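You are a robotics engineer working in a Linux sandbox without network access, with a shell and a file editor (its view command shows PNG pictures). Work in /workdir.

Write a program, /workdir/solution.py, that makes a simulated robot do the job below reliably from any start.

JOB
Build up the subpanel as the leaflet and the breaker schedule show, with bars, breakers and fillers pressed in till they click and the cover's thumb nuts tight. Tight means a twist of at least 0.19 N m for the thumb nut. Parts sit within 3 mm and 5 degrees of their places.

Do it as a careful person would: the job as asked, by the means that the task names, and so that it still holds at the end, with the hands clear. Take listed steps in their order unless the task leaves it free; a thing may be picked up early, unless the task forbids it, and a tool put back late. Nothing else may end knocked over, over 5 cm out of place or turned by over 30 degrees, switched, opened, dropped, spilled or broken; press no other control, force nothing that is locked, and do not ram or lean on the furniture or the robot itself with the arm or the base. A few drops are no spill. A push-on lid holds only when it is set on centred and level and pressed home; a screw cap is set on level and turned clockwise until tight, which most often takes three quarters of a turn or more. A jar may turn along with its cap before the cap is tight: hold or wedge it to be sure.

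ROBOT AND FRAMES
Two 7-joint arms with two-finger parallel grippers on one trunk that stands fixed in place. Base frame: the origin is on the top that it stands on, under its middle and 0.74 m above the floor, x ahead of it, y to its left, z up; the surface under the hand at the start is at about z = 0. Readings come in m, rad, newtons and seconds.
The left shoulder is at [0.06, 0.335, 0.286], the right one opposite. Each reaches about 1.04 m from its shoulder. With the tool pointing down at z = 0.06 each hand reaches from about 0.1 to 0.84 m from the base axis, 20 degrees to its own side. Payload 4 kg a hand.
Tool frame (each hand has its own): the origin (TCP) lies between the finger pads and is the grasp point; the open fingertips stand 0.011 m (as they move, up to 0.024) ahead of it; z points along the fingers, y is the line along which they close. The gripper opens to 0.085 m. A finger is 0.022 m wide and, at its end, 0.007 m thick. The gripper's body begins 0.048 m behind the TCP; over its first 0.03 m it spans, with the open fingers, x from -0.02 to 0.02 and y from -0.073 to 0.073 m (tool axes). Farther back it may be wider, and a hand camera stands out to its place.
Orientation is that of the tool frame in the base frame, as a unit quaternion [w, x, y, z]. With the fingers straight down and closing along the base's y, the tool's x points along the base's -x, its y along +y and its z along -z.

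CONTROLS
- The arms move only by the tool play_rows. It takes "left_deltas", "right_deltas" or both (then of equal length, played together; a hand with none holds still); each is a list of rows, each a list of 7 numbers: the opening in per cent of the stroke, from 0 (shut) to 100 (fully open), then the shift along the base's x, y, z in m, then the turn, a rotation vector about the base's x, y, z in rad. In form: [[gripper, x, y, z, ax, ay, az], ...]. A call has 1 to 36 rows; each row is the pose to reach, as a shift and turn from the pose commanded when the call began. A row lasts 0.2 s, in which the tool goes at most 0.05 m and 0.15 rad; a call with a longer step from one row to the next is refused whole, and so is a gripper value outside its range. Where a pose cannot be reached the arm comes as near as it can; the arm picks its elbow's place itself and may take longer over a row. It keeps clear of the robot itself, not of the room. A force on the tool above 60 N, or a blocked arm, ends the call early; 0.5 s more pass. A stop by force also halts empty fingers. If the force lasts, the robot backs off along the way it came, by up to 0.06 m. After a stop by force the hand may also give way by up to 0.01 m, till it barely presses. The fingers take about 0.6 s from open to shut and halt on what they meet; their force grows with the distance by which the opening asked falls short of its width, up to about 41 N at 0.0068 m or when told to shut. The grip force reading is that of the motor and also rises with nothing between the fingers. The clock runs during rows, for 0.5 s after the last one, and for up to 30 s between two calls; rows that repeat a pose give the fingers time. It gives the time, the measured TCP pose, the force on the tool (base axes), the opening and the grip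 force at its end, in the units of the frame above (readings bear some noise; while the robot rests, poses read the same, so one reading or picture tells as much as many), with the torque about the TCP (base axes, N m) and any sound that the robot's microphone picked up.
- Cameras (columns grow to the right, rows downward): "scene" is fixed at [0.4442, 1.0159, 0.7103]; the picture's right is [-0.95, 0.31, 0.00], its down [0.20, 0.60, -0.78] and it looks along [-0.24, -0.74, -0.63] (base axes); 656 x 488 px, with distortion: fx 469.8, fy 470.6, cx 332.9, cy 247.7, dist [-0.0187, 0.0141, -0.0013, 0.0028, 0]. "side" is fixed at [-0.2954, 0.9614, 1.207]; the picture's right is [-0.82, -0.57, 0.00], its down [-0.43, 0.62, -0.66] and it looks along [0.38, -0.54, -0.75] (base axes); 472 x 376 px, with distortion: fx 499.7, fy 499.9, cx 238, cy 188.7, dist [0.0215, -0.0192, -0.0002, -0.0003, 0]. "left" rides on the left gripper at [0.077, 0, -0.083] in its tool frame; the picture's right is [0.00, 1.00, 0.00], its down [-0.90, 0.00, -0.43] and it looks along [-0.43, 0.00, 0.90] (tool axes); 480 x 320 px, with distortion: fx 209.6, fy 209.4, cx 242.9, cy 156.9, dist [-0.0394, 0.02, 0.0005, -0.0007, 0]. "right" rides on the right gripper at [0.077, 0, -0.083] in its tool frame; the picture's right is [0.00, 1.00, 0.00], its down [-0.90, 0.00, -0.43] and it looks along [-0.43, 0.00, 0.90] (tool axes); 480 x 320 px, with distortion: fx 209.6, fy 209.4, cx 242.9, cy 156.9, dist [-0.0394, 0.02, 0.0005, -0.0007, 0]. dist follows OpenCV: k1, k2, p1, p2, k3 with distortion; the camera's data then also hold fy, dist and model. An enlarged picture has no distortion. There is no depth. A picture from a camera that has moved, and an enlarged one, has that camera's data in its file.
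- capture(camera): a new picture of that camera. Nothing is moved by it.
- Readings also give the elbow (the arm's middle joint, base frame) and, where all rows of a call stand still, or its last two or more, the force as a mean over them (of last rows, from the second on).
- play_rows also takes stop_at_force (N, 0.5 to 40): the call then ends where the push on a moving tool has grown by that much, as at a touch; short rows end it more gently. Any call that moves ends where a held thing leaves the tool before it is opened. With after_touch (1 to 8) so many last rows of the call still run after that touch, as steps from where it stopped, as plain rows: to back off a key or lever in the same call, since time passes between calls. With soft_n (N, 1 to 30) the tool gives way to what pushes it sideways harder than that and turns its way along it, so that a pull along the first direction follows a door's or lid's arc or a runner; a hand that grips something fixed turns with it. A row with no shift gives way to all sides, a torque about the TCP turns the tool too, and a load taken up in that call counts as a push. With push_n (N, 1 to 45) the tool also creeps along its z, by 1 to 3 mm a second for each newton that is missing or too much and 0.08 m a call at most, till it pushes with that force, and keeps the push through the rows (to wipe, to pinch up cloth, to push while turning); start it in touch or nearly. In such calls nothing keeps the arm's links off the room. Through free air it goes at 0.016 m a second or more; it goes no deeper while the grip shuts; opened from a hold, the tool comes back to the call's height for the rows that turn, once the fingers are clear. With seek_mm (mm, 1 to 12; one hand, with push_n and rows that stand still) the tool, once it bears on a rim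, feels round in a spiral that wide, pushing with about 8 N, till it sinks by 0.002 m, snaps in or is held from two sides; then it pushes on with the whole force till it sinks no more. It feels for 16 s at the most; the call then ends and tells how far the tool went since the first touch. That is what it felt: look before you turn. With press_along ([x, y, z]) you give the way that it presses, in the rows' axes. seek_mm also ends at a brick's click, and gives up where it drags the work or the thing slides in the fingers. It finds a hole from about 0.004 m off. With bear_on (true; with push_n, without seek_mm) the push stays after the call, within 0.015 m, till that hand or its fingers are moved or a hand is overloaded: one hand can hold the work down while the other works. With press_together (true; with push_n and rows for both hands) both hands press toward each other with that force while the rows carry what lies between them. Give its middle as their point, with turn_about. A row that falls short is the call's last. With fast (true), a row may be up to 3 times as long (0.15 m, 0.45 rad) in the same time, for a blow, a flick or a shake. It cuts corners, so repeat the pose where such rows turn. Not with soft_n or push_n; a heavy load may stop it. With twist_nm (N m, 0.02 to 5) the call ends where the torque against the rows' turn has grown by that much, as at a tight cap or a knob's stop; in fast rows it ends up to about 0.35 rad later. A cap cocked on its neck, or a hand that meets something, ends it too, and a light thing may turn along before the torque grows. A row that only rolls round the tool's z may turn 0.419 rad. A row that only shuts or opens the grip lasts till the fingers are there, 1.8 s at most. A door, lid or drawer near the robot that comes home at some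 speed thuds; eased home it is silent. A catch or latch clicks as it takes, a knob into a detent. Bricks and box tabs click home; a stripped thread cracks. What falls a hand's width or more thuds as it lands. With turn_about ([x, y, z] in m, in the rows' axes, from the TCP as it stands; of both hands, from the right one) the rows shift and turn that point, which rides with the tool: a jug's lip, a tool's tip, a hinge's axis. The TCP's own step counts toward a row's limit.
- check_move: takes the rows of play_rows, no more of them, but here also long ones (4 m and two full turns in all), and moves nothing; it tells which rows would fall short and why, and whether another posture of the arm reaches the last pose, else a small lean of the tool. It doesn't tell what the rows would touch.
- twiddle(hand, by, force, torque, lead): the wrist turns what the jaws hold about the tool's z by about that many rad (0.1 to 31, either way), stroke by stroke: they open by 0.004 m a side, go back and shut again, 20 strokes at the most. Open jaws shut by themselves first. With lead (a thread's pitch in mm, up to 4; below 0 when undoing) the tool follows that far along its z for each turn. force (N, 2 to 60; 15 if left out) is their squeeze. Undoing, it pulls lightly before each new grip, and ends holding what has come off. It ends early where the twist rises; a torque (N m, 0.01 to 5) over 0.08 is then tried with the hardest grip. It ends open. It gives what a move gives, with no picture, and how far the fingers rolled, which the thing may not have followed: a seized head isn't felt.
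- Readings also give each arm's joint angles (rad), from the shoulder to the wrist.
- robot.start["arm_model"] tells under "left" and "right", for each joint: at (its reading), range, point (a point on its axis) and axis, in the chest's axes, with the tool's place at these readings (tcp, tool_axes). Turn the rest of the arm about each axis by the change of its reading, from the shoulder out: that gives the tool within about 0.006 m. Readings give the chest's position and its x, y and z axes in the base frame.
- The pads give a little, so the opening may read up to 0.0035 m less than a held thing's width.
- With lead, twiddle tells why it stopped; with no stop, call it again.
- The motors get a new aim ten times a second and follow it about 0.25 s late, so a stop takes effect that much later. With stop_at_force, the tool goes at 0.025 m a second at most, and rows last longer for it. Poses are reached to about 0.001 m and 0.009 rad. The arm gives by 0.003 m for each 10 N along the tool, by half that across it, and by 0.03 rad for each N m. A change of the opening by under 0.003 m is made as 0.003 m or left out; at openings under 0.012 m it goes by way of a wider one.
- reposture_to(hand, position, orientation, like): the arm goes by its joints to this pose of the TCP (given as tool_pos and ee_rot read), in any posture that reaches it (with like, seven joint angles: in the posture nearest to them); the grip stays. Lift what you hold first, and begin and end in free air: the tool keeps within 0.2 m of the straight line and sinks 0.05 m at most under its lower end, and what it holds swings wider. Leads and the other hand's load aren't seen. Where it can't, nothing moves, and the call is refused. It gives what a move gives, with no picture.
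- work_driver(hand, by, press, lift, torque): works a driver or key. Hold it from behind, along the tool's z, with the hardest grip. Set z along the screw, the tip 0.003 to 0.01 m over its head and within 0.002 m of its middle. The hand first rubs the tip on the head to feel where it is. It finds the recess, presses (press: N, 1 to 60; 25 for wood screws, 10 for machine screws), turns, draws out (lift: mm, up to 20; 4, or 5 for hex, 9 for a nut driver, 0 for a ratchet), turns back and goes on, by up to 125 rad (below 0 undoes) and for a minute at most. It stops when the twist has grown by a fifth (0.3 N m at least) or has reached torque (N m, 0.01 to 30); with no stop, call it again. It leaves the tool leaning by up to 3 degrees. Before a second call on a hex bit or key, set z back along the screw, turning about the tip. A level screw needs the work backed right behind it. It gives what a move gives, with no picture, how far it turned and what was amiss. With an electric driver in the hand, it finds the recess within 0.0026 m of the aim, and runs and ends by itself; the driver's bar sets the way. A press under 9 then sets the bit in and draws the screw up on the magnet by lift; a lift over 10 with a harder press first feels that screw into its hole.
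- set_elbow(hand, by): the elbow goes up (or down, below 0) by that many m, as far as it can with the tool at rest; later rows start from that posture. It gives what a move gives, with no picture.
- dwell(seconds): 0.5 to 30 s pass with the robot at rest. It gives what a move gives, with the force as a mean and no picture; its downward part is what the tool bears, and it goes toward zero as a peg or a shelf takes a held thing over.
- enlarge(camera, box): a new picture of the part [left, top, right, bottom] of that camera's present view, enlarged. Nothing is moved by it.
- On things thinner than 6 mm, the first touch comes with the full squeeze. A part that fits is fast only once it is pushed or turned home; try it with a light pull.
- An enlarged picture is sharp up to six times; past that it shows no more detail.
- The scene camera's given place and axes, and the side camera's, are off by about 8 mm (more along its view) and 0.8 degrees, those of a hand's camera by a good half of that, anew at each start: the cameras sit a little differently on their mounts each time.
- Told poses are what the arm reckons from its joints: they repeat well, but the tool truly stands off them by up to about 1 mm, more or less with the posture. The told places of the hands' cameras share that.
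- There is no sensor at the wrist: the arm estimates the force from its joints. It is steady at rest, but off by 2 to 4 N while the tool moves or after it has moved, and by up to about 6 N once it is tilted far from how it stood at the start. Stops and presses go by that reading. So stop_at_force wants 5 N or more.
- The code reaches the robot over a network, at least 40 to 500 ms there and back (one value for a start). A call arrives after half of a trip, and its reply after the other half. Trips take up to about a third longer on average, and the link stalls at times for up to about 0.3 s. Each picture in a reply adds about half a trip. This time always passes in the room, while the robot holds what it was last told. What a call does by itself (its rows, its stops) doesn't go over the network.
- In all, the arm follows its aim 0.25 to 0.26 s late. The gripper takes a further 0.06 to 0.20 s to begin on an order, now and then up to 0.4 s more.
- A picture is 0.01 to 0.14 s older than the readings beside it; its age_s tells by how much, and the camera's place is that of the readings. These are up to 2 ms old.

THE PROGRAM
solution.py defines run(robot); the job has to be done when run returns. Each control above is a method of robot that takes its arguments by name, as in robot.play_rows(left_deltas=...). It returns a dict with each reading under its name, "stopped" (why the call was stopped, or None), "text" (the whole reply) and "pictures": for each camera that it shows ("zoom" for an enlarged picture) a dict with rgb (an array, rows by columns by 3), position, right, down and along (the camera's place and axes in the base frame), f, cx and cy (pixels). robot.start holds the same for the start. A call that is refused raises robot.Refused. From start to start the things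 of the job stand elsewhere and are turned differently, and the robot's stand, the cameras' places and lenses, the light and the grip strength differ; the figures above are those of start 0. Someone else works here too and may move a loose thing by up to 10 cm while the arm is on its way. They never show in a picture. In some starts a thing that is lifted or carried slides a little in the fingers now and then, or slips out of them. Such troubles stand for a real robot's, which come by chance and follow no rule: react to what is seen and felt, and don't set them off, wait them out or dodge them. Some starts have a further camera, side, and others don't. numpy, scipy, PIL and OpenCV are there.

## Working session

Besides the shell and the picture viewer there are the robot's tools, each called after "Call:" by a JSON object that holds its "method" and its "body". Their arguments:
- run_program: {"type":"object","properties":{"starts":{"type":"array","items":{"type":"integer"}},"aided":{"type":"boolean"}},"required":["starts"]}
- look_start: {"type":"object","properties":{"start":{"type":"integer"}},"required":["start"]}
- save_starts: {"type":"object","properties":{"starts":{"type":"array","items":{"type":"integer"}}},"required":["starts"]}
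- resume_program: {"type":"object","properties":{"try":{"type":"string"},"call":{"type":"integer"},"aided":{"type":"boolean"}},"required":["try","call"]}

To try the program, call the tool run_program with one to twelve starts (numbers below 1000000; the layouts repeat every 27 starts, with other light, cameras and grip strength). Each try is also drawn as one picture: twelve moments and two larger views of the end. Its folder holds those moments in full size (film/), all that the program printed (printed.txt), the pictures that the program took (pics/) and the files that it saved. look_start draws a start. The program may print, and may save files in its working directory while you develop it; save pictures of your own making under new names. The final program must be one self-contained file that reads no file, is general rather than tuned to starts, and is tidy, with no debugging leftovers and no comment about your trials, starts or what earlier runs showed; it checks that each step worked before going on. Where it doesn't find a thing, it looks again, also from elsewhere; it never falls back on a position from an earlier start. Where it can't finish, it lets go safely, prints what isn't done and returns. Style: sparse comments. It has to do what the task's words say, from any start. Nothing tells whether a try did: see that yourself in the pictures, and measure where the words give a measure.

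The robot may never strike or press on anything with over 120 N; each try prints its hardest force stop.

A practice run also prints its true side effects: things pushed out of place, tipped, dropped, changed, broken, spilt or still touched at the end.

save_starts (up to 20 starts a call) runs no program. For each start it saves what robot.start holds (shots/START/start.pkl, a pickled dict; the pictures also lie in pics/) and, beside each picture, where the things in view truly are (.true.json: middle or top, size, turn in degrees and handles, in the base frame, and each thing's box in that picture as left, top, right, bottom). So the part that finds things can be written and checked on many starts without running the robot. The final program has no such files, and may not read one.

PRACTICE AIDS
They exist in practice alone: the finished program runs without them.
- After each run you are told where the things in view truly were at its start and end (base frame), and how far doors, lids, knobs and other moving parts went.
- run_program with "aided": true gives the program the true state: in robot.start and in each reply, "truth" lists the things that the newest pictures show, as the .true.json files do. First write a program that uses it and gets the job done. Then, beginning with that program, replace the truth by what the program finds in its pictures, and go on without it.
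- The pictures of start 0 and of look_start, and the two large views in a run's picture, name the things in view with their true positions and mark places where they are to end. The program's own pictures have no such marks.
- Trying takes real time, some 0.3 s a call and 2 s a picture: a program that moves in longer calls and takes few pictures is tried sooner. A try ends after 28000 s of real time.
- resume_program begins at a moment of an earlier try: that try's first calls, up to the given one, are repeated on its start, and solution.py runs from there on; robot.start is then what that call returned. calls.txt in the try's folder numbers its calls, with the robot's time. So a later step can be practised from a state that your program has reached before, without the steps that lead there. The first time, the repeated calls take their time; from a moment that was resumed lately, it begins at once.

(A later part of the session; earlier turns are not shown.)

```bash
cd /workdir; cat parts/16_find* parts/20_arm* parts/25_calib*
```

```text
# ---------------------------------------------------------------- finding things

CELL = 0.002
CERTAIN, SURE, FAIR, LIKELY = 1.55, 1.35, 1.17, 0.9
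# Brightness of the body, warmth and greenness of the toggle.
BREAKERS = {'single': {'10 A breaker': (0.5, 0.5, 0.2), '15 A breaker': (0.1, -1, -0.1),
                       '20 A breaker': (-0.8, -0.38, -0.05)},
            'double': {'30 A breaker': (0.1, -0.38, -0.05), '60 A breaker': (-0.8, 0.5, -0.4)}}
KINDS = {'cable entry': 'entry', 'neutral bar': 'bar', 'ground bar': 'bar', 'cover': 'cover', 'filler': 'filler',
         'thumb nut': 'nut', **{name: kind for kind in BREAKERS for name in BREAKERS[kind]}}


class Grid:
    """Square cells on the table; rows run along x and columns along y."""

    def __init__(self, low, high):
        self.low = np.array(low[:2], float)
        self.shape = tuple(int(n) for n in np.round((np.array(high[:2]) - self.low) / CELL) + 1)

    def cells(self, points):
        return tuple(np.minimum(np.maximum((points[..., k] - self.low[k]) / CELL + 0.5, 0), size - 1).astype(int)
                     for k, size in enumerate(self.shape))

    def point(self, row, column):
        return np.r_[self.low + CELL * np.array([row, column]), 0]

    def paint(self, solids, value=1, image=None):
        image = np.zeros(self.shape, np.uint8) if image is None else image
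        for solid in solids:
            outline = cv2.convexHull(np.round(16 * (solid[:, 1::-1] - self.low[::-1]) / CELL).astype(np.int32))
            cv2.fillConvexPoly(image, outline, float(value), shift=4)
        return image


TABLE = Grid((-0.14, -1.2), (0.8, 0.8))
Rest = namedtuple('Rest', 'kind up height')
USUAL_RESTS = [Rest('cover', Z, 0.003), Rest('double', X, 0.05), Rest('double', Z, 0.045),
               Rest('single', X, 0.0248), Rest('single', Z, 0.045), Rest('bar', X, 0.011), Rest('bar', Z, 0.016),
               Rest('entry', Z, 0.0337), Rest('filler', Z, 0.0083), Rest('nut', Z, 0.015)]
ODD_RESTS = [Rest('entry', Y, 0.0132), Rest('entry', X, 0.038), Rest('double', Y, 0.076), Rest('single', Y, 0.076),
             Rest('nut', X, 0.02), Rest('filler', unit(X - 0.583 * Z), 0.015), Rest('filler', unit(Y - 0.625 * Z), 0.03)]


def resting(kind, up, place=(0, 0), yaw=0.0):
    """The pose of a part on the table with its own direction up pointing upward and its middle over place."""
    R = turn(yaw * Z) @ frame(unit(Y - up * up[1]) if abs(up[1]) < 0.9 else Z, up).T
    shape = SHAPES[kind]
    return pose(R, np.r_[np.asarray(place)[:2] - (R @ shape.centre)[:2], -(shape.corners @ R[2]).min()])


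def stencil(solids, height, rim):
    """Offsets in cells of points on the solids that reach height, and of points in a rim around them all."""
    half = int(np.abs(np.vstack(solids)[:, :2]).max() / CELL) + rim + 2
    grid = Grid((-half * CELL,) * 2, (half * CELL,) * 2)
    whole, top = (grid.paint(s for s in solids if s[:, 2].max() > level) for level in (-1, height - 2 * MM))
    zones = cv2.erode(top, disc(1)), cv2.dilate(whole, disc(rim)) - whole
    return [np.random.default_rng(0).permutation(np.argwhere(zone))[:200] - half for zone in zones]


def best_matches(inside, outside, stencils, where, least):
    """(score, row, column, stencil number) wherever a stencil covers inside well with its rim off outside."""
    everywhere, width = np.flatnonzero(where & (np.indices(where.shape).sum(0) % 2 == 0)), where.shape[1]
    hits = []
    for k, zones in enumerate(stencils):
        cells, (inner, rim) = everywhere, (zone @ (width, 1) for zone in zones)
        for count, doubt in ((8, 0.25), (32, 0.12), (200, 0)):
            scores = (inside.take(inner[:count, None] + cells, mode='clip').mean(0)
                      - outside.take(rim[:count, None] + cells, mode='clip').mean(0))
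            cells, scores = cells[scores > least - doubt], scores[scores > least - doubt]
        hits.append(np.c_[scores, cells // width, cells % width, np.full(len(cells), k)])
    hits = np.vstack(hits)
    matches = []
    while len(hits) and len(matches) < 200:
        best = hits[hits[:, 0].argmax()]
        matches.append((best[0], *best[1:].astype(int)))
        apart = np.abs(hits - best)
        hits = hits[(apart[:, 1:3].max(1) > 7) | (np.minimum(apart[:, 3], len(stencils) - apart[:, 3]) > 3)]
    return matches


def box_in(view, T, spread, reach):
    """The box as fitted in a view whose camera may also be off along its line of sight."""
    found = search_fit(BOX, T, view, spread, reach)
    for depth in (-0.012, 0.012) * (found.support < 0.7):
        found = likeliest(found, search_fit(BOX, shifted(T, depth * view.camera[:3, 2]), view, spread, reach))
    return found


def find_box(views):
    """The pose of the box but for a half turn, or None. It is known by its twelve copper strips."""
    copper = np.max([view.on_plane(ramp(view.warmth - view.arm.wood[1], 0.1, 0.3).astype(np.float32), 0.015, 0)
                     for view in views], 0)
    strips = [block((x - 5, x + 5), (y - 16, y + 16), [0]) * MM for x, y in STRIPS]
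    yaws = np.arange(-180, 0, 5) * DEG
    stencils = [stencil([strip @ turn(yaw * Z).T for strip in strips], 0, 14) for yaw in yaws]
    for _, row, column, k in best_matches(copper, copper, stencils, cv2.blur(copper, (70, 70)) > 0.08, 0.25)[:4]:
        place = TABLE.point(row, column)
        nearest = sorted(views, key=lambda view: np.linalg.norm(view.project(place) - view.size / 2))[:3]
        for off, view in itertools.product(np.array([0, 3, -3, 6, -6, 9, -9]) * DEG, nearest):
            found = box_in(view, pose(turn((yaws[k] + off) * Z), place), (0.02, 0.02, 0.01, 0.02, 0.02, 0.1), 0.02)
            if found.support > 0.6:
                return pose(turn(turn_of(found.pose[:3, :3]) * Z), found.pose[:3, 3] * (1, 1, 0))


def footprints(things):
    return TABLE.paint(apply(T, shape.corners) for shape, T in things)


def candidates(views, rest, area, known):
    """(score, kind, pose) wherever the outline of a part in this rest matches the foreground."""
    kind, up, height = rest
    shape = SHAPES[kind]
    full = 360 if up[2] < 1 else 1 if kind == 'nut' else 180
    yaws = np.arange(0, full, 4 if kind == 'cover' else 10) * DEG
    stencils = [stencil([apply(resting(kind, up, yaw=yaw), solid) for solid in shape.solids], height, 4)
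                for yaw in yaws]
    top = np.nan_to_num(np.fmin.reduce([view.on_plane(view.foreground, height, np.nan) for view in views]))
    top = ramp(top, 0.1, 0.6)
    solid = unknown = 1 - cv2.dilate(known, disc(3)).astype(np.float32)
    for view, z in itertools.product(views, np.linspace(0, height, int(height / 0.012) + 2)):
        solid = np.minimum(solid, view.on_plane(view.foreground, z, 1))
    around = cv2.blur(solid, (2 * int(1.3 * shape.radius / CELL) + 5,) * 2)
    where = (cv2.dilate(top, disc(1)) > 0.7) & (around < 0.75) & area & (known == 0)
    return [(score, kind, resting(kind, up, TABLE.point(row, column), yaws[k] + flip))
            for score, row, column, k in best_matches(top, 0.7 * solid + 0.3 * top * unknown, stencils, where, 0.5)
            for flip in (0, np.pi)[:1 + (kind == 'cover')]]


def neighbours(shape, T, things):
    return [(other, place) for other, place in things
            if np.linalg.norm(place[:3, 3] - T[:3, 3]) < other.radius + shape.radius + 0.03]


def on_table(kind, T):
    """How far a resting part may be off along and about the axes; a flat nut's turn means nothing."""
    return 0.02, 0.02, 0.0004, 0.003, 0.003, 0.003 if kind == 'nut' and abs(T[2, 2]) > 0.9 else 0.5


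def confirm(kind, T, views, others, name=None):
    """The part as fitted from T; a real one in plain sight scores over SURE."""
    shape = SHAPES[kind]
    near = [view for view in views if view.shows(apply(T, shape.corners)).mean() > 0.5]
    blockers = neighbours(shape, T, others)
    T, support, *_ = fit(shape, T, near, on_table(kind, T), 0.005, blockers=blockers)
    score = outline_match(shape, T, near, blockers) + support
    if name is None and score > LIKELY:
        name = name_of(kind, T, near, blockers)
    return Part(kind, name, T, score if name else 0)


def name_of(kind, T, views, blockers):
    """What the part is by its colours, or None where they rule it out."""
    shape = SHAPES[kind]
    if kind in BREAKERS:
        wide = PITCH / 2 * (kind == 'double')
        body = tone(views, shape, T, ((-12.4 - wide, 12.4 + wide), (-38, 38), (6, 45)), blockers)
        toggle = tone(views, shape, T, ((-4.5 - wide, 4.5 + wide), (-3.9, 3.9), (60, 70.7)), blockers)
        colours = np.r_[body[0], toggle[1:]]
        return min(BREAKERS[kind], key=lambda name: np.nansum(((colours - BREAKERS[kind][name]) * (0.6, 1, 2)) ** 2))
    if kind == 'bar':
        brightness, _, greenness = tone(views, shape, T, ((-7, 7), (-50, 50), (1.5, 16)), blockers)
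        return 'ground bar' if greenness > 0.12 else 'neutral bar' if brightness > -0.5 else None
    if kind == 'nut':
        _, warmth, greenness = tone(views, shape, T, ((-12, 12), (-12, 12), (5, 15)), blockers)
        return 'thumb nut' if warmth > 0.15 and greenness > 0.07 else None
    return {'entry': 'cable entry', 'filler': 'filler', 'cover': 'cover'}[kind]


class Part:
    def __init__(self, kind, name, T, score, fallen=False):
        self.kind, self.name, self.pose, self.score, self.shape = kind, name, T, score, SHAPES[kind]
        self.fallen = fallen

    @property
    def centre(self):
        return apply(self.pose, self.shape.centre)


def find_parts(views, rests, area, taken, wanted, credible, rounds=10):
    """The parts that the views show in the area, clear of the taken (shape, pose) pairs.

    wanted counts them by name; credible tells whether to believe in one that is not sure.
    """
    wanted, taken, known, found, doubtful = Counter(wanted), list(taken), footprints(taken), [], []

    def is_open(kind, T):
        return (any(count > 0 and KINDS[name] == kind for name, count in wanted.items())
                and known[TABLE.cells(apply(T, SHAPES[kind].corners))].mean() < 0.2
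                and not known[TABLE.cells(apply(T, SHAPES[kind].centre))])

    def fitted(place=(0, 0), within=np.inf):
        for k in np.flatnonzero(np.linalg.norm(places - place[:2], axis=1) < within):
            if untried[k] and is_open(*options[k][1:]):
                untried[k] = False
                yield confirm(*options[k][1:], views, taken)

    def is_wanted(part):
        return wanted[part.name] > 0 and is_open(part.kind, part.pose)

    def accept(part):
        if part.score < CERTAIN:
            rivals = filter(is_wanted, itertools.islice(fitted(part.centre, 0.03), 8))
            part = max([part, *rivals], key=lambda rival: rival.score)
        wanted[part.name] -= 1
        found.append(part)
        taken.append((part.shape, part.pose))
        TABLE.paint([apply(part.pose, part.shape.corners)], 1, known)

    kinds = {KINDS[name] for name in +wanted}
    options = sorted((entry for rest in rests if rest.kind in kinds for entry in candidates(views, rest, area, known)),
                     key=lambda entry: -entry[0])
    places = np.reshape([apply(T, SHAPES[kind].centre)[:2] for _, kind, T in options], (-1, 2))
    untried, queue = np.ones(len(options), bool), fitted()
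    for least in [FAIR] * (rounds - 1) + [LIKELY]:
        for part in filter(is_wanted, itertools.islice(queue, 40)):
            if part.score > CERTAIN:
                accept(part)
            elif part.score > SURE or credible(part):
                doubtful.append(part)
        for part in filter(is_wanted, sorted(doubtful, key=lambda part: -part.score)):
            if part.score > least:
                accept(part)
    return found
# ---------------------------------------------------------------- arms

STROKE = 0.085
CAMERA_MOUNT = pose(frame(np.array([-0.9027, 0, -0.4303]), np.array([-0.4303, 0, 0.9027])),
                    (0.0769, 0, -0.0828))
WIDE = (90, 0, 390, 200)
AIM = CAMERA_MOUNT[:3, :3] @ unit(np.array([0, -0.27, 1]))
JOINT_LOW = np.array([-2.1, -0.9, -1, 0.4, -3, -0.9, -2.9])
JOINT_HIGH = np.array([2.1, 1.6, 1, 2.55, 3, 1.98, 2.9])
INWARD_SWING = 1.72


def tool_axes(yaw, tilt=0.0, toward=0.0):
    """Fingers down with the camera on the side yaw, then leant by tilt with the wrist toward that heading."""
    return turn(tilt * heading(toward + np.pi / 2)) @ frame(heading(yaw - np.pi / 2), -Z)


def viewpoint(target, R, distance):
    return pose(R, target - R @ (CAMERA_MOUNT[:3, 3] + distance * AIM))


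class Arm:
    """One arm with its gripper and camera. It is planned for with the elbow straight up."""

    def __init__(self, robot, name, readings):
        self.robot, self.name, self.readings = robot, name, readings
        model = robot.start['arm_model'][name]
        chest = pose(np.array(robot.start['chest axes']).T, robot.start['chest position'])
        joints = apply(chest, np.array(model['point']))
        tcp = apply(chest, np.array(model['tcp']))
        self.shoulder = np.r_[joints[0, :2], joints[1, 2]]
        self.lengths = np.linalg.norm(np.diff([joints[1], joints[3], joints[5], tcp], axis=0), axis=1).tolist()
        self.side = np.sign(self.shoulder[1])
        sense = np.sign(model['axis'][0][2])
        self.senses = np.array([sense, 1, -sense, 1, -sense, 1, -sense])
        lens = robot.start['pictures'][name]
        self.focal, self.middle = lens['f'], np.array([lens['cx'], lens['cy']])
        self.camera_error, self.wood, self.box = np.eye(4), None, None
        self.grip, self.parked, self.load, self.heard = STROKE, False, None, ''

    def read(self, name):
        return np.array(self.readings[f'{self.name}_{name}'], float)

    @property
    def tool(self):
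        w, x, y, z = self.read('ee_rot')
        return pose(Rotation.from_quat([x, y, z, w]).as_matrix(), self.read('tool_pos'))

    @property
    def opening(self):
        return float(self.read('grip_width'))

    @property
    def joints(self):
        return self.read('joint angles') * self.senses

    def bend(self, p, z):
        """The first six joints for a TCP at p pointing along z, and the tool's axes with the wrist untwisted."""
        upper, fore, hand = self.lengths
        dx, dy, dz = (p - hand * z - self.shoulder).tolist()
        cosine = (dx * dx + dy * dy + dz * dz - upper ** 2 - fore ** 2) / (2 * upper * fore)
        elbow = math.acos(min(1, max(-1, cosine)))
        swing = math.atan2(dy, dx)
        lift = (math.atan2(math.hypot(dx, dy), dz)
                - math.atan2(fore * math.sin(elbow), upper + fore * math.cos(elbow)))
        forearm = turn((0, 0, swing)) @ turn((0, lift + elbow, 0))
        u = (z @ forearm).tolist()
        roll, pitch = math.atan2(u[1], u[0]), math.acos(min(1, max(-1, u[2])))
        if abs(roll) > 1.9:
            roll, pitch = wrap(roll + np.pi), -pitch
        link = forearm @ turn((-pitch * math.sin(roll), pitch * math.cos(roll), 0)) * (-1, -1, 1)
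        return [swing, lift, 0, elbow, roll, pitch], link

    def posture(self, T):
        angles, link = self.bend(T[:3, 3], T[:3, 2])
        x = T[:3, 0] @ link
        return np.array(angles + [wrap(math.atan2(x[1], x[0]) - angles[4])])

    def slack(self, T):
        """The least distance of a joint from its working range's end; below 0 is out of reach."""
        angles = self.posture(T)
        x, y, _ = T[:3, 3] - self.lengths[2] * T[:3, 2]
        from_other_arm = math.hypot(x - self.shoulder[0], y + self.shoulder[1])
        return min(*(angles - JOINT_LOW).tolist(), *((JOINT_HIGH - angles) * (1, 1, 1, 3, 1, 1, 1)).tolist(),
                   2 * (INWARD_SWING + self.side * angles[0]), 4 * (from_other_arm - 0.1))

    def arc(self, stops):
        """Poses through the stops that swing about the shoulder and keep the last joint in range."""
        wrists = np.array([T[:3, 3] - self.lengths[2] * T[:3, 2] - self.shoulder for T in stops])
        swings, radii = np.arctan2(wrists[:, 1], wrists[:, 0]), np.hypot(wrists[:, 0], wrists[:, 1])
        nodes = np.c_[swings, radii, [T[2, 3] for T in stops], [T[:3, 2] for T in stops]]
        ahead = max(wrists[:, 0].max(), 0.3)
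        first, last = (self.posture(T)[[4, 6]].sum() for T in (stops[0], stops[-1]))
        twist = self.joints[[4, 6]].sum()
        first = twist + wrap(first - twist)
        lengths = np.linalg.norm(np.diff(nodes, axis=0) * (0.5, 1, 1, 0.4, 0.4, 0.4), axis=1) + 1e-4
        marks = np.r_[0, np.cumsum(lengths)] / lengths.sum()
        path = []
        for t in np.linspace(0, 1, int(max(lengths.sum() / 0.025, abs(last - first) / 0.2)) + 2)[1:]:
            swing, radius, height, *z = (np.interp(t, marks, column) for column in nodes.T)
            z = unit(np.array(z))
            p = self.shoulder + min(radius, ahead / max(np.cos(swing), 0.01)) * heading(swing) + self.lengths[2] * z
            p[2] = height
            path.append(pose(self.bend(p, z)[1] @ turn((first + t * (last - first)) * Z), p))
        return path

    def call(self, control, **options):
        reply = getattr(self.robot, control)(**options)
        self.readings.update((key, value) for key, value in reply.items() if key.startswith(('left_', 'right_')))
        self.heard += str(reply.get('heard') or '')
        return reply

    def rows(self, poses):
        tool, last, rows = self.tool, np.zeros(3), []
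        for T in poses:
            step = step_between(tool, T)
            if np.linalg.norm(step[3:] - last) > np.pi:
                step[3:] -= 2 * np.pi * unit(step[3:])
            last = step[3:]
            rows.append([100 * self.grip / STROKE, *map(float, step)])
        return rows

    def spaced(self, path, pace):
        """The way from the present pose through path, cut into steps that fit a row."""
        limits = np.array([pace, min(0.14, pace * 4)])
        nodes = [self.tool] + list(path)
        steps = [step_between(A, B) for A, B in zip(nodes, nodes[1:])]
        costs = [max(1e-6, (np.linalg.norm(step.reshape(2, 3), axis=1) / limits).max()) for step in steps]
        marks = np.r_[0, np.cumsum(costs)]
        poses = []
        for mark in np.linspace(0, marks[-1], int(marks[-1]) + 2)[1:]:
            k = min(np.searchsorted(marks, mark) - 1, len(steps) - 1)
            poses.append(nudged(nodes[k], steps[k] * (mark - marks[k]) / costs[k], nodes[k][:3, 3]))
        return poses

    def can_follow(self, path):
        poses = self.spaced(path, 0.045)
        poses = poses[::-1][::len(poses) // 36 + 1][::-1]
        try:
            reply = self.robot.check_move(**{f'{self.name}_deltas': self.rows(poses)})
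        except self.robot.Refused:
            return False
        return 'fall short' not in reply['text']

    def follow(self, path, pace=0.04, rest=0, **options):
        """Plays the path, and gives the last reply; a stop ends it early."""
        self.parked = False
        poses = self.spaced(path, pace)
        poses += poses[-1:] * rest
        for first in range(0, len(poses), 36):
            reply = self.call('play_rows', **{f'{self.name}_deltas': self.rows(poses[first:first + 36])}, **options)
            if reply['stopped']:
                break
        return reply

    def set_grip(self, opening):
        self.grip = min(STROKE, max(0.0, opening))
        return self.call('play_rows', **{f'{self.name}_deltas': [[100 * self.grip / STROKE] + [0.0] * 6] * 2})

    def is_at(self, T, within=0.004):
        step = step_between(self.tool, T)
        return np.linalg.norm(step[:3]) < within and np.linalg.norm(step[3:]) < 8 * within

    def is_twisted(self):
        return (np.abs(wrap(self.joints - self.posture(self.tool))) > (1, 1, 1, 1, 2.2, 1.2, 4)).any()

    def reposture(self, T):
        x, y, z, w = Rotation.from_matrix(T[:3, :3]).as_quat()
        try:
            self.call('reposture_to', hand=self.name, position=T[:3, 3].tolist(), orientation=[w, x, y, z],
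                      like=(self.posture(T) * self.senses).tolist())
        except self.robot.Refused:
            pass

    def picture(self, box=WIDE):
        zoom = self.robot.enlarge(camera=self.name, box=[int(round(v)) for v in box])['pictures']['zoom']
        return View(zoom, self)

    def close_up(self, shape, T, margin):
        local = apply(inverse(self.tool @ CAMERA_MOUNT @ self.camera_error) @ T, shape.corners)
        uv = self.middle + self.focal * local[:, :2] / np.maximum(local[:, 2:], 0.02)
        uv = np.clip(uv, 0, (480, 320))
        size = np.ptp(uv, axis=0) + 2 * margin * self.focal / max(0.05, local[:, 2].mean())
        half = np.clip(max(size[0], 1.5 * size[1]), 96, 480) * np.array([1 / 2, 1 / 3])
        middle = np.clip((uv.min(0) + uv.max(0)) / 2, half, (480, 320) - half)
        return self.picture(np.r_[middle - half, middle + half])


def is_aloft(T):
    """Whether the open hand is clear of the walls and of all that can stand on the table, unseen."""
    points = apply(T, hand_shape(85).corners)
    x, y, z = points.T
    by_robot = np.hypot(x[:, None] - (0, 0.06, 0.06), y[:, None] - (0, 0.335, -0.335)).min()
    return z.min() > 0.14 and (x < np.where(z > 0.3, 0.58, 0.52)).all() and y.max() < 0.74 and by_robot > 0.11


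def orbit(arm, target, tilts, distances, count):
    """Poses for views of target from sides as different as can be."""
    leans = [(0, 0)] + list(itertools.product(np.array(tilts) * DEG, np.arange(0, 360, 30) * DEG))
    options = [viewpoint(target, tool_axes(yaw * DEG, *lean), distance)
               for lean in leans for yaw in range(0, 360, 30) for distance in distances]
    options = [T for T in options if arm.slack(T) > 0.2 and is_aloft(T)]
    chosen = options[:1]
    while options and len(chosen) < count:
        chosen.append(max(options, key=lambda T: min(
            3 * np.linalg.norm(T[:3, 2] - C[:3, 2]) + np.linalg.norm(T[:3, 0] - C[:3, 0]) for C in chosen)))
    return sorted(chosen, key=lambda T: arm.posture(T)[6])


def calibrate(arm, views, box):
    """Sets the error of the arm's camera mount from views of the box, and gives the box's pose."""
    spread = (0.01, 0.01, 0.01, 0.02, 0.02, 0.02)
    for reach in (0.022, 0.006):
        sightings = []
        for view in views:
            found = box_in(view, box, spread, reach)
            if found.support > 0.55:
                noise = np.linalg.inv(found.information) + np.diag(np.repeat([0.4 * MM, 0.07 * DEG], 3) ** 2)
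                sightings.append((view.told, inverse(view.camera) @ found.pose,
                                  np.linalg.cholesky(np.linalg.inv(noise)).T))

        def unpack(x, box=box):
            return pose(turn(x[3:6]), x[:3]), nudged(box, x[6:], box[:3, 3])

        def misfit(x):
            error, place = unpack(x)
            terms = [weight @ step_between(place, told @ error @ seen) for told, seen, weight in sightings]
            return np.concatenate(terms + [x[:6] / np.repeat([0.01, 0.02], 3), x[6:] / spread,
                                           place[:2, 2] / 0.002])

        arm.camera_error, box = unpack(least_squares(misfit, np.zeros(12), x_scale=0.001, loss='soft_l1').x)
    return box
```

```bash
cd /workdir; cat parts/30_table* parts/35_strays* parts/45_steps*; cat parts/40_plan* | head -150
```

```text
# ---------------------------------------------------------------- the table

class Table:
    """What stands on the table: the box with what is built into it, loose parts and other things."""

    def __init__(self, arms):
        self.box, self.built, self.parts, self.phantoms = pose(p=-Z), BOX, [], []
        self.field = self.area = self.strange = self.familiar = np.ones(TABLE.shape, bool)
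        self.clutter = np.zeros(TABLE.shape, np.float32)
        self.posts = [(arm.shoulder, 0.36) for arm in arms] + [((0, 0), 2)]

    def things(self, without=()):
        return [(self.built, self.box)] + [(part.shape, part.pose) for part in self.parts if part not in without]

    def in_box(self, point, margin=0.0):
        return (np.abs(apply(inverse(self.box), point)[:2]) < BOX.corners.max(0)[:2] + margin).all()

    def forget(self, part):
        self.parts.remove(part)
        if part.score < SURE:
            self.phantoms.append(part)

    def is_credible(self, part):
        return all(np.linalg.norm(part.centre - phantom.centre) > 0.02 for phantom in self.phantoms)

    def map_clutter(self, views, place=None):
        """Heights for whatever is neither wood nor a known thing; cards at the back rise toward the wall."""
        bare, odd = np.zeros((2, 2, *TABLE.shape), np.uint8)
        seen = np.zeros(TABLE.shape, bool)
        for view in views:
            mask = (view.foreground > 0.5).astype(np.float32)
            known = view.silhouette(self.things(), 5)
            mask[known & (mask > 0)] = 0.5
            for level, height in enumerate((0.01, 0.025)):
                values = view.on_plane(mask, height, np.nan)
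                bare[level] += values < 0.25
                odd[level] += values > 0.75
                seen |= np.isfinite(values)
        strange = ((odd > ~self.strange) & (bare == 0)).any(0)
        if place is not None:
            seen &= TABLE.paint([drum(0.2, 0, 1, *place[:2])]) > 0
        self.strange = np.where(seen, strange, self.strange) & (cv2.dilate(footprints(self.things()), disc(5)) == 0)
        clutter = cv2.morphologyEx(self.strange.astype(np.uint8), cv2.MORPH_OPEN, disc(1))
        clutter = cv2.morphologyEx(clutter, cv2.MORPH_CLOSE, disc(9))
        clutter = cv2.morphologyEx(clutter, cv2.MORPH_OPEN, disc(4))
        x = TABLE.low[0] + CELL * np.arange(TABLE.shape[0])[:, None]
        front = np.maximum.accumulate(np.where(clutter, -1, x), 0)
        heights = np.where(front > 0.45, np.clip(1.9 * (x - front), 0.01, 0.28), 0.04) * clutter
        wall = np.maximum(maximum_filter1d(front[-1], 250), 0.66)
        self.clutter = np.where(x > wall, 2, heights).astype(np.float32)

    def unexplained(self, view):
        """Where in the view a fallen part may show: not on wood, and less so on a known part."""
        loose = [(part.shape, part.pose) for part in self.parts if part.kind != 'cover']
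        return (cv2.dilate(view.foreground, disc(4)) * (1 - 0.5 * view.silhouette(loose, 2))).astype(np.float32)

    def mark_out(self):
        """Parts are set down in the field, where the job's things lie, and looked for in the area around it."""
        hull = TABLE.paint([np.vstack([apply(T, shape.corners) for shape, T in self.things()])])
        beyond = CELL * cv2.distanceTransform(1 - hull, cv2.DIST_L2, 5)
        bulky = cv2.morphologyEx((self.clutter > 0).astype(np.uint8), cv2.MORPH_OPEN, np.ones((45, 45)))
        self.field, self.area = beyond < 0.02, (beyond < 0.35) & (cv2.erode(bulky, disc(4)) == 0)
        self.familiar = cv2.dilate(self.strange.astype(np.uint8), disc(5)) > 0

    def oddities(self):
        """Places of unknown things that have turned up since the first survey, the biggest first."""
        new = cv2.morphologyEx((self.strange & self.area & ~self.familiar).astype(np.uint8), cv2.MORPH_OPEN, disc(1))
        _, _, stats, middles = cv2.connectedComponentsWithStats(new)
        return [TABLE.point(*middles[k, ::-1]) for k in np.argsort(-stats[:, 4])[1:] if stats[k, 4] > 20]

    def surface(self, without=(), box=True):
        things = [(PAN, self.box), *self.things(without)][0 if box else 2:]
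        solids = [apply(T, solid) for shape, T in things for solid in shape.solids]
        solids += [drum(0.056, 0, height, *place[:2], sides=16) for place, height in self.posts]
        tops = np.zeros_like(self.clutter)
        for solid in sorted(solids, key=lambda solid: solid[:, 2].max()):
            TABLE.paint([solid], solid[:, 2].max(), tops)
        return tops

    def heights(self, without=(), box=True):
        """What the hands keep above."""
        tops = self.surface(without, box)
        return cv2.dilate(np.maximum(self.clutter, tops + np.float32(3 * MM) * (tops > 0)), disc(2))

    def admits(self, shape, T):
        """Whether the shape at T keeps clear of the box and of what is in it."""
        local = inverse(self.box) @ T
        points = apply(local, shape.points)
        points = points[points[:, 2] < 0.09]
        near = apply(inverse(local), self.built.points[self.built.points[:, 2] > 0.03])
        near = near[np.abs(near[:, :2]).max(1) < 0.06]
        return not (PAN.contains(points).any() or self.built.contains(points).any() or shape.contains(near).any())

    def spots(self, heights):
        """Places among the job's things, each with the radius of bare wood around it."""
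        room = CELL * cv2.distanceTransform((heights == 0).astype(np.uint8), cv2.DIST_L2, 5)
        cells = 12 * np.argwhere(((room > 0.015) & self.field)[::12, ::12])
        return np.array([np.r_[TABLE.point(*cell)[:2], room[tuple(cell)]] for cell in cells]).reshape(-1, 3)


def clearance(heights, shape, T):
    points = apply(T, shape.points)
    return (points[:, 2] - heights[TABLE.cells(points)]).min()
# ---------------------------------------------------------------- parts that have fallen

RANDOM = np.random.default_rng(0)
ASPECTS = unit(RANDOM.normal(size=(400, 3))).astype(np.float32)


@lru_cache(None)
def aspects(kind):
    """For each of the ASPECTS, some of the part's edge points seen from there, their tangents and their weight."""
    shape = SHAPES[kind]
    seen = [shape.visible_edges(shape.centre + 0.3 * direction)[0] for direction in ASPECTS]
    picks = np.array([indices[np.linspace(0, len(indices) - 1, 48).astype(int)] for indices in seen])
    edges = np.concatenate([shape.points[picks] - shape.centre, shape.tangents[picks]], 1)
    return edges.transpose(0, 2, 1).astype(np.float32), np.array([len(indices) for indices in seen])


def edge_evidence(kind, R, centres, view, slopes):
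    """How much of the part's edges the view bears out, for each of many poses."""
    edges, weights = aspects(kind)
    to_camera = inverse(view.camera)
    R, centres = (to_camera[:3, :3] @ R).astype(np.float32), apply(to_camera, centres).astype(np.float32)
    aspect = (np.einsum('nij,ni->nj', R, centres) @ ASPECTS.T).argmin(1)
    points, tangents = np.split(R @ edges[aspect], 2, 2)
    points = points + centres[..., None]
    x, y = (points[:, k] / np.maximum(points[:, 2], 0.005) for k in (0, 1))
    angle = np.arctan2(x * tangents[:, 2] - tangents[:, 0], tangents[:, 1] - y * tangents[:, 2])
    u, v = (np.clip(view.focal * w + middle + 0.5, 0, size - 1).astype(int)
            for w, middle, size in zip((x, y), view.middle, view.size))
    direction = (angle * 8 / np.pi + 16.5).astype(int) % 8
    return slopes.take((direction * view.size[1] + v) * view.size[0] + u).mean(1) * weights[aspect]


def tumbles(kind, count, chance, surface):
    """Random poses, as turns and middles, of a part that has come down where chance is high."""
    shape = SHAPES[kind]
    sides = [resting(kind, up)[:3, :3] for up in ([Z] if kind == 'cover' else (X, Y, Z, Z, -X, -Y, -Z))]
    leans = RANDOM.normal(size=(count, 3)) * RANDOM.choice([0.02, 0.15, 0.4], (count, 1))
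    leans[:, 2] = 0
    R = (Rotation.from_rotvec(leans) * Rotation.from_rotvec(RANDOM.uniform(0, 2 * np.pi, (count, 1)) * Z)).as_matrix()
    R = R @ np.array(sides)[RANDOM.integers(len(sides), size=count)]
    cells = np.argwhere(chance > 0)[RANDOM.choice((chance > 0).sum(), count, p=chance[chance > 0] / chance.sum())]
    centres = np.c_[TABLE.low + CELL * cells, np.zeros(count)]
    points = np.tensordot(RANDOM.permutation(shape.points)[:60] - shape.centre, R, (1, 2)) + centres
    centres[:, 2] = (surface[TABLE.cells(points)] - points[..., 2]).max(0)
    return R, centres


def anneal(kind, views, masks, R, centres):
    """Climbs from the best of many poses to where the views show the part's edges within their masks."""
    shape, tries, middle = SHAPES[kind], 1, centres.mean(0)
    for step, keep in ((4, 1000), (3, 400), (2, 200), (1.3, 80), (0.8, 30), (0.6, 10)):
        scores = np.zeros(len(R))
        for view, mask in zip(views, masks):
            slopes = view.slopes(step * MM * view.focal / np.linalg.norm(view.camera[:3, 3] - middle))
            slopes = np.array([mask * (image - cv2.blur(image, (25, 25)) + 0.9) - 1 for image in slopes])
            slopes[:, [0, -1]] = slopes[..., [0, -1]] = -0.1
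            for k in range(0, len(R), 2000):
                scores[k:k + 2000] += edge_evidence(kind, R[k:k + 2000], centres[k:k + 2000], view, slopes)
        best = scores.reshape(-1, tries).argmax(1) + np.arange(0, len(R), tries)
        best, tries = best[np.argsort(-scores[best])], 20
        axes = R[best, :, 2:] if kind == 'nut' else R[best]
        traits = np.c_[centres[best] / 0.008, axes.reshape(len(best), -1)].round()[:20 * keep]
        best = best[np.sort(np.unique(traits, axis=0, return_index=True)[1])[:keep]]
        moves = RANDOM.normal(size=(len(best), tries, 6)) * step * MM * np.sign(np.arange(tries))[:, None]
        moves = moves.reshape(-1, 6)
        R = Rotation.from_rotvec(1.2 * moves[:, 3:] / shape.radius).as_matrix() @ R[best].repeat(tries, 0)
        centres = centres[best].repeat(tries, 0) + 0.8 * moves[:, :3]
    return [pose(r, centre - r @ shape.centre) for r, centre in zip(R[::tries], centres[::tries])]


def changes(before, after):
    """How surely each pixel has changed since a picture from about the same place."""
    old, new = (cv2.GaussianBlur(view.edge_image[..., :3], (0, 0), 1) for view in (before, after))
    corners = apply(after.camera, block((-0.1, 0.1), (-0.1, 0.1), [0.33]))
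    matrix = cv2.getPerspectiveTransform(*(view.project(corners).astype(np.float32) for view in (before, after)))
    old = cv2.warpPerspective(old, matrix, after.size, borderMode=cv2.BORDER_REPLICATE)
    new = new * np.median(old / new, axis=(0, 1))
    step = np.maximum(new - cv2.dilate(old, disc(1)), cv2.erode(old, disc(1)) - new).max(2)
    return ramp(cv2.GaussianBlur(np.clip(step, 0, 30), (0, 0), 2), 6, 12)


def find_fallen(name, views, masks, table, area):
    """The part in any pose in the area, from views with masks of where it may show, or None."""
    kind = KINDS[name]
    shape = SHAPES[kind]
    chance = np.max([np.prod([view.on_plane(mask, z, 0.5) for view, mask in zip(views, masks)], 0)
                     for z in np.arange(0.008, 0.1, 0.012)], 0) * area
    if chance.max() < 0.1:
        return None
    surface, fits = table.surface(), []
    R, centres = map(np.concatenate, zip(*(tumbles(kind, 10000, chance.astype(float), surface) for _ in range(12))))
    seats = [table.box @ pose(p=np.array(place) * MM + 0.002 * Z) for step, place in STEPS if step == name]
    for T in anneal(kind, views, masks, R, centres) + [T for T in seats if area[TABLE.cells(T[:3, 3])]]:
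        others = neighbours(shape, T, table.things())
        found = fit(shape, T, views, (0.003,) * 3 + (0.1,) * 3, 0.003, blockers=others)
        points = apply(found.pose, shape.points)
        sunk = [other.contains(apply(inverse(at), points), -MM) & (points[:, 2] > 0.008) for other, at in others]
        sunk.append(points[:, 2] < -0.002)
        allowed = np.prod([sample(mask, view.project(points[view.shows(points)])).mean()
                           for view, mask in zip(views, masks) if view.shows(points).any()])
        shown = np.mean([view.shows(points) for view in views]) > 0.5
        fits.append((found.evidence * allowed * shown * (1 - 4 * np.any(sunk, 0).mean()), found))
    merit, found = best_of(fits)
    return Part(kind, name, found.pose, found.support, fallen=True) if merit > 0 and found.support > 0.45 else None
def slot(number):
    return (number - 2.5) * PITCH


# The leaflet's steps with the schedule: each part and its place (mm) in the box. The box's x runs
# along the rows from the left, its y toward the notches at the back.
STEPS = [('cable entry', (-NOTCH, 103.45, 27)), ('cable entry', (NOTCH, 103.45, 27)),
         ('neutral bar', (-HOLDER, 0, 3)), ('ground bar', (HOLDER, 0, 3)),
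         ('60 A breaker', (slot(0.5), ROW, 15)), ('15 A breaker', (slot(2), ROW, 15)),
         ('20 A breaker', (slot(3), ROW, 15)), ('10 A breaker', (slot(4), ROW, 15)),
         ('20 A breaker', (slot(1), -ROW, 15)), ('30 A breaker', (slot(2.5), -ROW, 15)),
         ('15 A breaker', (slot(4), -ROW, 15)), ('20 A breaker', (slot(5), -ROW, 15)),
         ('cover', (0, 0, RIM)),
         ('filler', (slot(5), ROW, 57.5)), ('filler', (slot(0), -ROW, 57.5)),
         ('thumb nut', (-STUD, 0, 64)), ('thumb nut', (STUD, 0, 64))]
# ---------------------------------------------------------------- planning

SLACK, HOVER = 0.1, 0.1
# How much wider than a part the fingers stand to take it and to let it go.
PLAY, RELEASE = 0.009, 0.006
# The tool's pose in the part's frame; a hand that comes askew turns the part by skew as it shuts.
Grasp = namedtuple('Grasp', 'tool width play skew', defaults=(PLAY, np.eye(4)))
Move = namedtuple('Move', 'arm grasp goal')
# How far the hand may lean, and how far from upright a part may be let go to tip onto its base.
LEAN, TIPPING = 57 * DEG, {'filler': 35 * DEG, 'nut': 25 * DEG}
PAD = block(np.arange(-10, 11, 2.5), [0], np.arange(-29, 0, 2.5)) * MM
AROUND = [heading(angle * DEG) for angle in range(0, 180, 30)]

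# Closing axis, width and middle (mm) of the ways to hold a part for moving it.
ON_BREAKER = [(Y, 76, (0, 0, 28)), (Y, 40, (0, 0, 59)), (Z, 45, (0, 34, 22.5)), (Z, 45, (0, -34, 22.5)),
              (Z, 60, (0, 18, 30)), (Z, 60, (0, -18, 30))]
PINCHES = {'single': ON_BREAKER + [(X, 24.8, (0, 0, 30))],
           'double': ON_BREAKER + [(X, 50.2, (0, 0, 30))],
           'bar': [(Z, 24, (0, y, 12)) for y in (0, -24, 24)] + [(X, 14, (0, 0, 9))],
           'entry': [(Y, 13.2, (0, 0, 19)), (X, 38, (0, 0, 19))],
           'filler': [(Y, 30, (0, 0, 19)), (X, 8, (0, 0, 19)), (Y, 47.6, (0, 0, 7)), (X, 24.6, (0, 0, 7))],
           'nut': [(closing, 25.6, (0, 0, 12)) for closing in AROUND],
           'cover': []}

# Closing axes, width, fingertip places (mm) and leans (degrees) of the ways to hold a part for seating it.
SEAT_HOLDS = {'single': ([Y], 40, [(0, 0, 45.5)], (0, 12, 24, 36)),
              'double': ([Y], 40, [(0, 0, 45.5)], (0, 12, 24, 36)),
              'bar': ([X], 8, [(0, 24, 16.4), (0, -24, 16.4)], (0, 10, 20)),
              'entry': ([Y], 13.2, [(0, 0, 14)], (0, 12, 24)),
              'filler': ([Y], 30, [(0, 0, 8.8)], (0, 12, 24, 36)),
              'cover': ([X, Y], 24, [(0, 0, 7)], (0, 12, 24)),
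              'nut': (AROUND, 25.6, [(0, 0, 5)], (0, 8, 11))}
# The same for pressing on its top with the fingers shut.
PRESSES = {'bar': ([Y], 0, [(0, 0, 24)], (0, 12, 24)), 'filler': ([X, Y], 0, [(0, 0, 22.7)], (0, 12, 24, 36))}


def grasp_at(closing, approach, tip, width):
    return Grasp(pose(frame(closing, approach), tip - tip_reach(width) * approach), width)


def grasps_from_above(closings, width, tips, leans):
    for closing, tip, lean, s in itertools.product(closings, tips, {*leans, *(-lean for lean in leans)}, (1, -1)):
        lift = 11 * np.sin(abs(lean) * DEG) + min(2, abs(lean) / 9)
        yield grasp_at(s * closing, turn(lean * DEG * closing) @ -Z, (tip + lift * Z) * MM, width * MM)


def loose_grasps(kind, T, bold):
    """Holds of a part as it lies, with the fingers leaning; bold ones also come off centre or askew."""
    up, lowest = T[2, :3], apply(T, SHAPES[kind].corners)[:, 2].min()
    floor = 0.003 if lowest < 0.002 else lowest + 0.0045
    shifts = list(itertools.product((0, 0.007, -0.007), (0, 0.004, 0.009))) if bold else [(0, 0)]
    twists = np.array([(0, 0), (22, 0), (-22, 0), (0, 16), (0, -16)][:1 + 4 * bold]) * DEG
    leans = np.array([0, 20, -20, 35, -35, 45, -45, 55, -55][:5 if bold else 9]) * DEG
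    for closing, width, middle in PINCHES[kind]:
        if abs(closing @ up) < (0.7 if bold else 0.35):
            down = unit(closing * (closing @ up) - up)
            across = np.cross(closing, down)
            for (aside, lift), twist, lean, s in itertools.product(shifts, twists, leans, (1, -1)):
                approach = turn(lean * closing) @ down
                tip = np.array(middle) * MM + aside * across + 0.006 * approach
                play = 0.02 if twist.any() else PLAY
                skew = turn(twist @ (down, across))
                tilt = abs(skew @ closing @ up) * (width * MM + play + 0.014) / 2
                tip += up * (lift + max(0, floor + tilt + 0.011 * abs(np.sin(lean)) - apply(T, tip)[2]))
                yield grasp_at(s * closing, approach, tip, width * MM)._replace(play=play,
                                                                                skew=pose(skew, tip - skew @ tip))


def touches_on_top(kind, T):
    """Ways to rest the shut fingertips, or an edge of them, on top of a part that lies on the table."""
    shape = SHAPES[kind]
    corners = apply(T, shape.corners)
    spots = apply(T, shape.centre + np.outer((0, 0.6, -0.6), Y) * shape.corners[:, 1].max())
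    spots[:, 2] = corners[:, 2].max() - MM
    if corners[:, 2].min() < MM and spots[0, 2] < 0.06:
        for spot, yaw, (tilt, side) in itertools.product(
                spots[shape.contains(apply(inverse(T), spots))], np.arange(0, 360, 30) * DEG,
                [(0, 0), *itertools.product((15 * DEG, 30 * DEG), np.arange(0, 360, 90) * DEG)]):
            R = tool_axes(yaw, tilt, yaw + side)
            edge = np.array([0.011 * np.cos(side), -0.007 * np.sin(side), 0]) * (tilt > 0)
            yield Grasp(inverse(T) @ pose(R, spot - R @ (edge + tip_reach(0) * Z)), 0, 0)


def hand_on(width, play):
    return hand_shape(round(min(STROKE, width + play) / MM))


def is_sound(kind, grasp, up):
    """Whether the open hand comes down over the part untouched, and both pads then bear on it."""
    shape, pads = SHAPES[kind], [PAD + (0, s * (grasp.width / 2 - MM), tip_reach(grasp.width)) for s in (-1, 1)]
    if min(shape.contains(apply(grasp.tool, pad)).sum() for pad in pads) < (3 if kind in TIPPING else 7):
        return False
    hand, tool = hand_on(grasp.width, grasp.play), grasp.skew @ grasp.tool
    return not (shape.hides(apply(tool, hand.points[hand.points[:, 2] > -0.06]), 10 * up, MM).any()
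                or hand.hides(apply(inverse(tool), shape.points), -10 * up @ tool[:3, :3], MM).any())


def sides_up(kind, toward):
    """The directions that may point up as the part is set down, the nearest to toward first."""
    ups = {tuple(rest.up * (x, y, 1)) for rest in USUAL_RESTS + ODD_RESTS if rest.kind == kind
           for x in (1, -1) for y in (1, -1)}
    return sorted(np.array(sorted(ups)), key=lambda up: -up @ toward)


def settled(kind, T):
    """The pose in which a part comes to rest that is let go at T, just over the table."""
    shape, up = SHAPES[kind], T[:3, :3] @ sides_up(kind, T[2, :3])[0]
    T = nudged(T, np.r_[0, 0, 0, np.cross(up, Z) / np.sinc(np.arccos(min(1, up[2])) / np.pi)], apply(T, shape.centre))
    return shifted(T, -apply(T, shape.corners)[:, 2].min() * Z)


def best_of(options):
    """The option that begins with the greatest ease."""
    return max(options, key=lambda option: option[0], default=None)


def ranked(options):
    return sorted((option for option in options if option[0] > 0), key=lambda option: -option[0])


class Planner:
    """Finds the next move that brings a part toward its seat, as if the parts in without were gone."""

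    def __init__(self, cell, part, seat=np.eye(4), without=()):
        self.table, self.arms, self.barred = cell.table, cell.arms, cell.barred
        self.kind, self.seat, self.meetings = part.kind, cell.table.box @ seat, {}
        self.heights, self.around = (self.table.heights([part, *without], box) for box in (True, False))

    @cached_property
    def seatings(self):
        return self.ways_in(SEAT_HOLDS[self.kind])

    def ways_in(self, holds):
        """The handiest Moves that end with the part in its seat; a hand leans only where it has to."""
        angles = {'cover': [0], 'nut': range(0, 360, 30)}.get(self.kind, [0, 180])
        goals = [self.seat @ pose(turn(angle * DEG * Z)) for angle in angles]
        ways = []
        for arm, grasp in itertools.product(self.arms, grasps_from_above(*holds)):
            rolls = self.kind == 'nut' and grasp.tool[2, 2] < -0.999
            wound = (goal for goal in goals if not rolls or arm.posture(goal @ grasp.tool)[6] < -1.9)
            for ease, goal in ranked((self.ease(arm, goal, grasp, self.around), goal) for goal in wound):
                if self.table.admits(hand_on(grasp.width, RELEASE), goal @ grasp.tool):
                    straightness = grasp.tool[2, 2] ** (200 if self.kind == 'nut' else 6)
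                    ways.append((min(ease, 0.5) * straightness, Move(arm, grasp, goal)))
                    break
        return [way for way in ways if way[0] > 0.7 * best_of(ways)[0]]

    def ease(self, arm, T, grasp, heights=None):
        """Above 0 where the arm can come down to this hold of the part at T; the more the better."""
        tool, heights = T @ grasp.tool, self.heights if heights is None else heights
```

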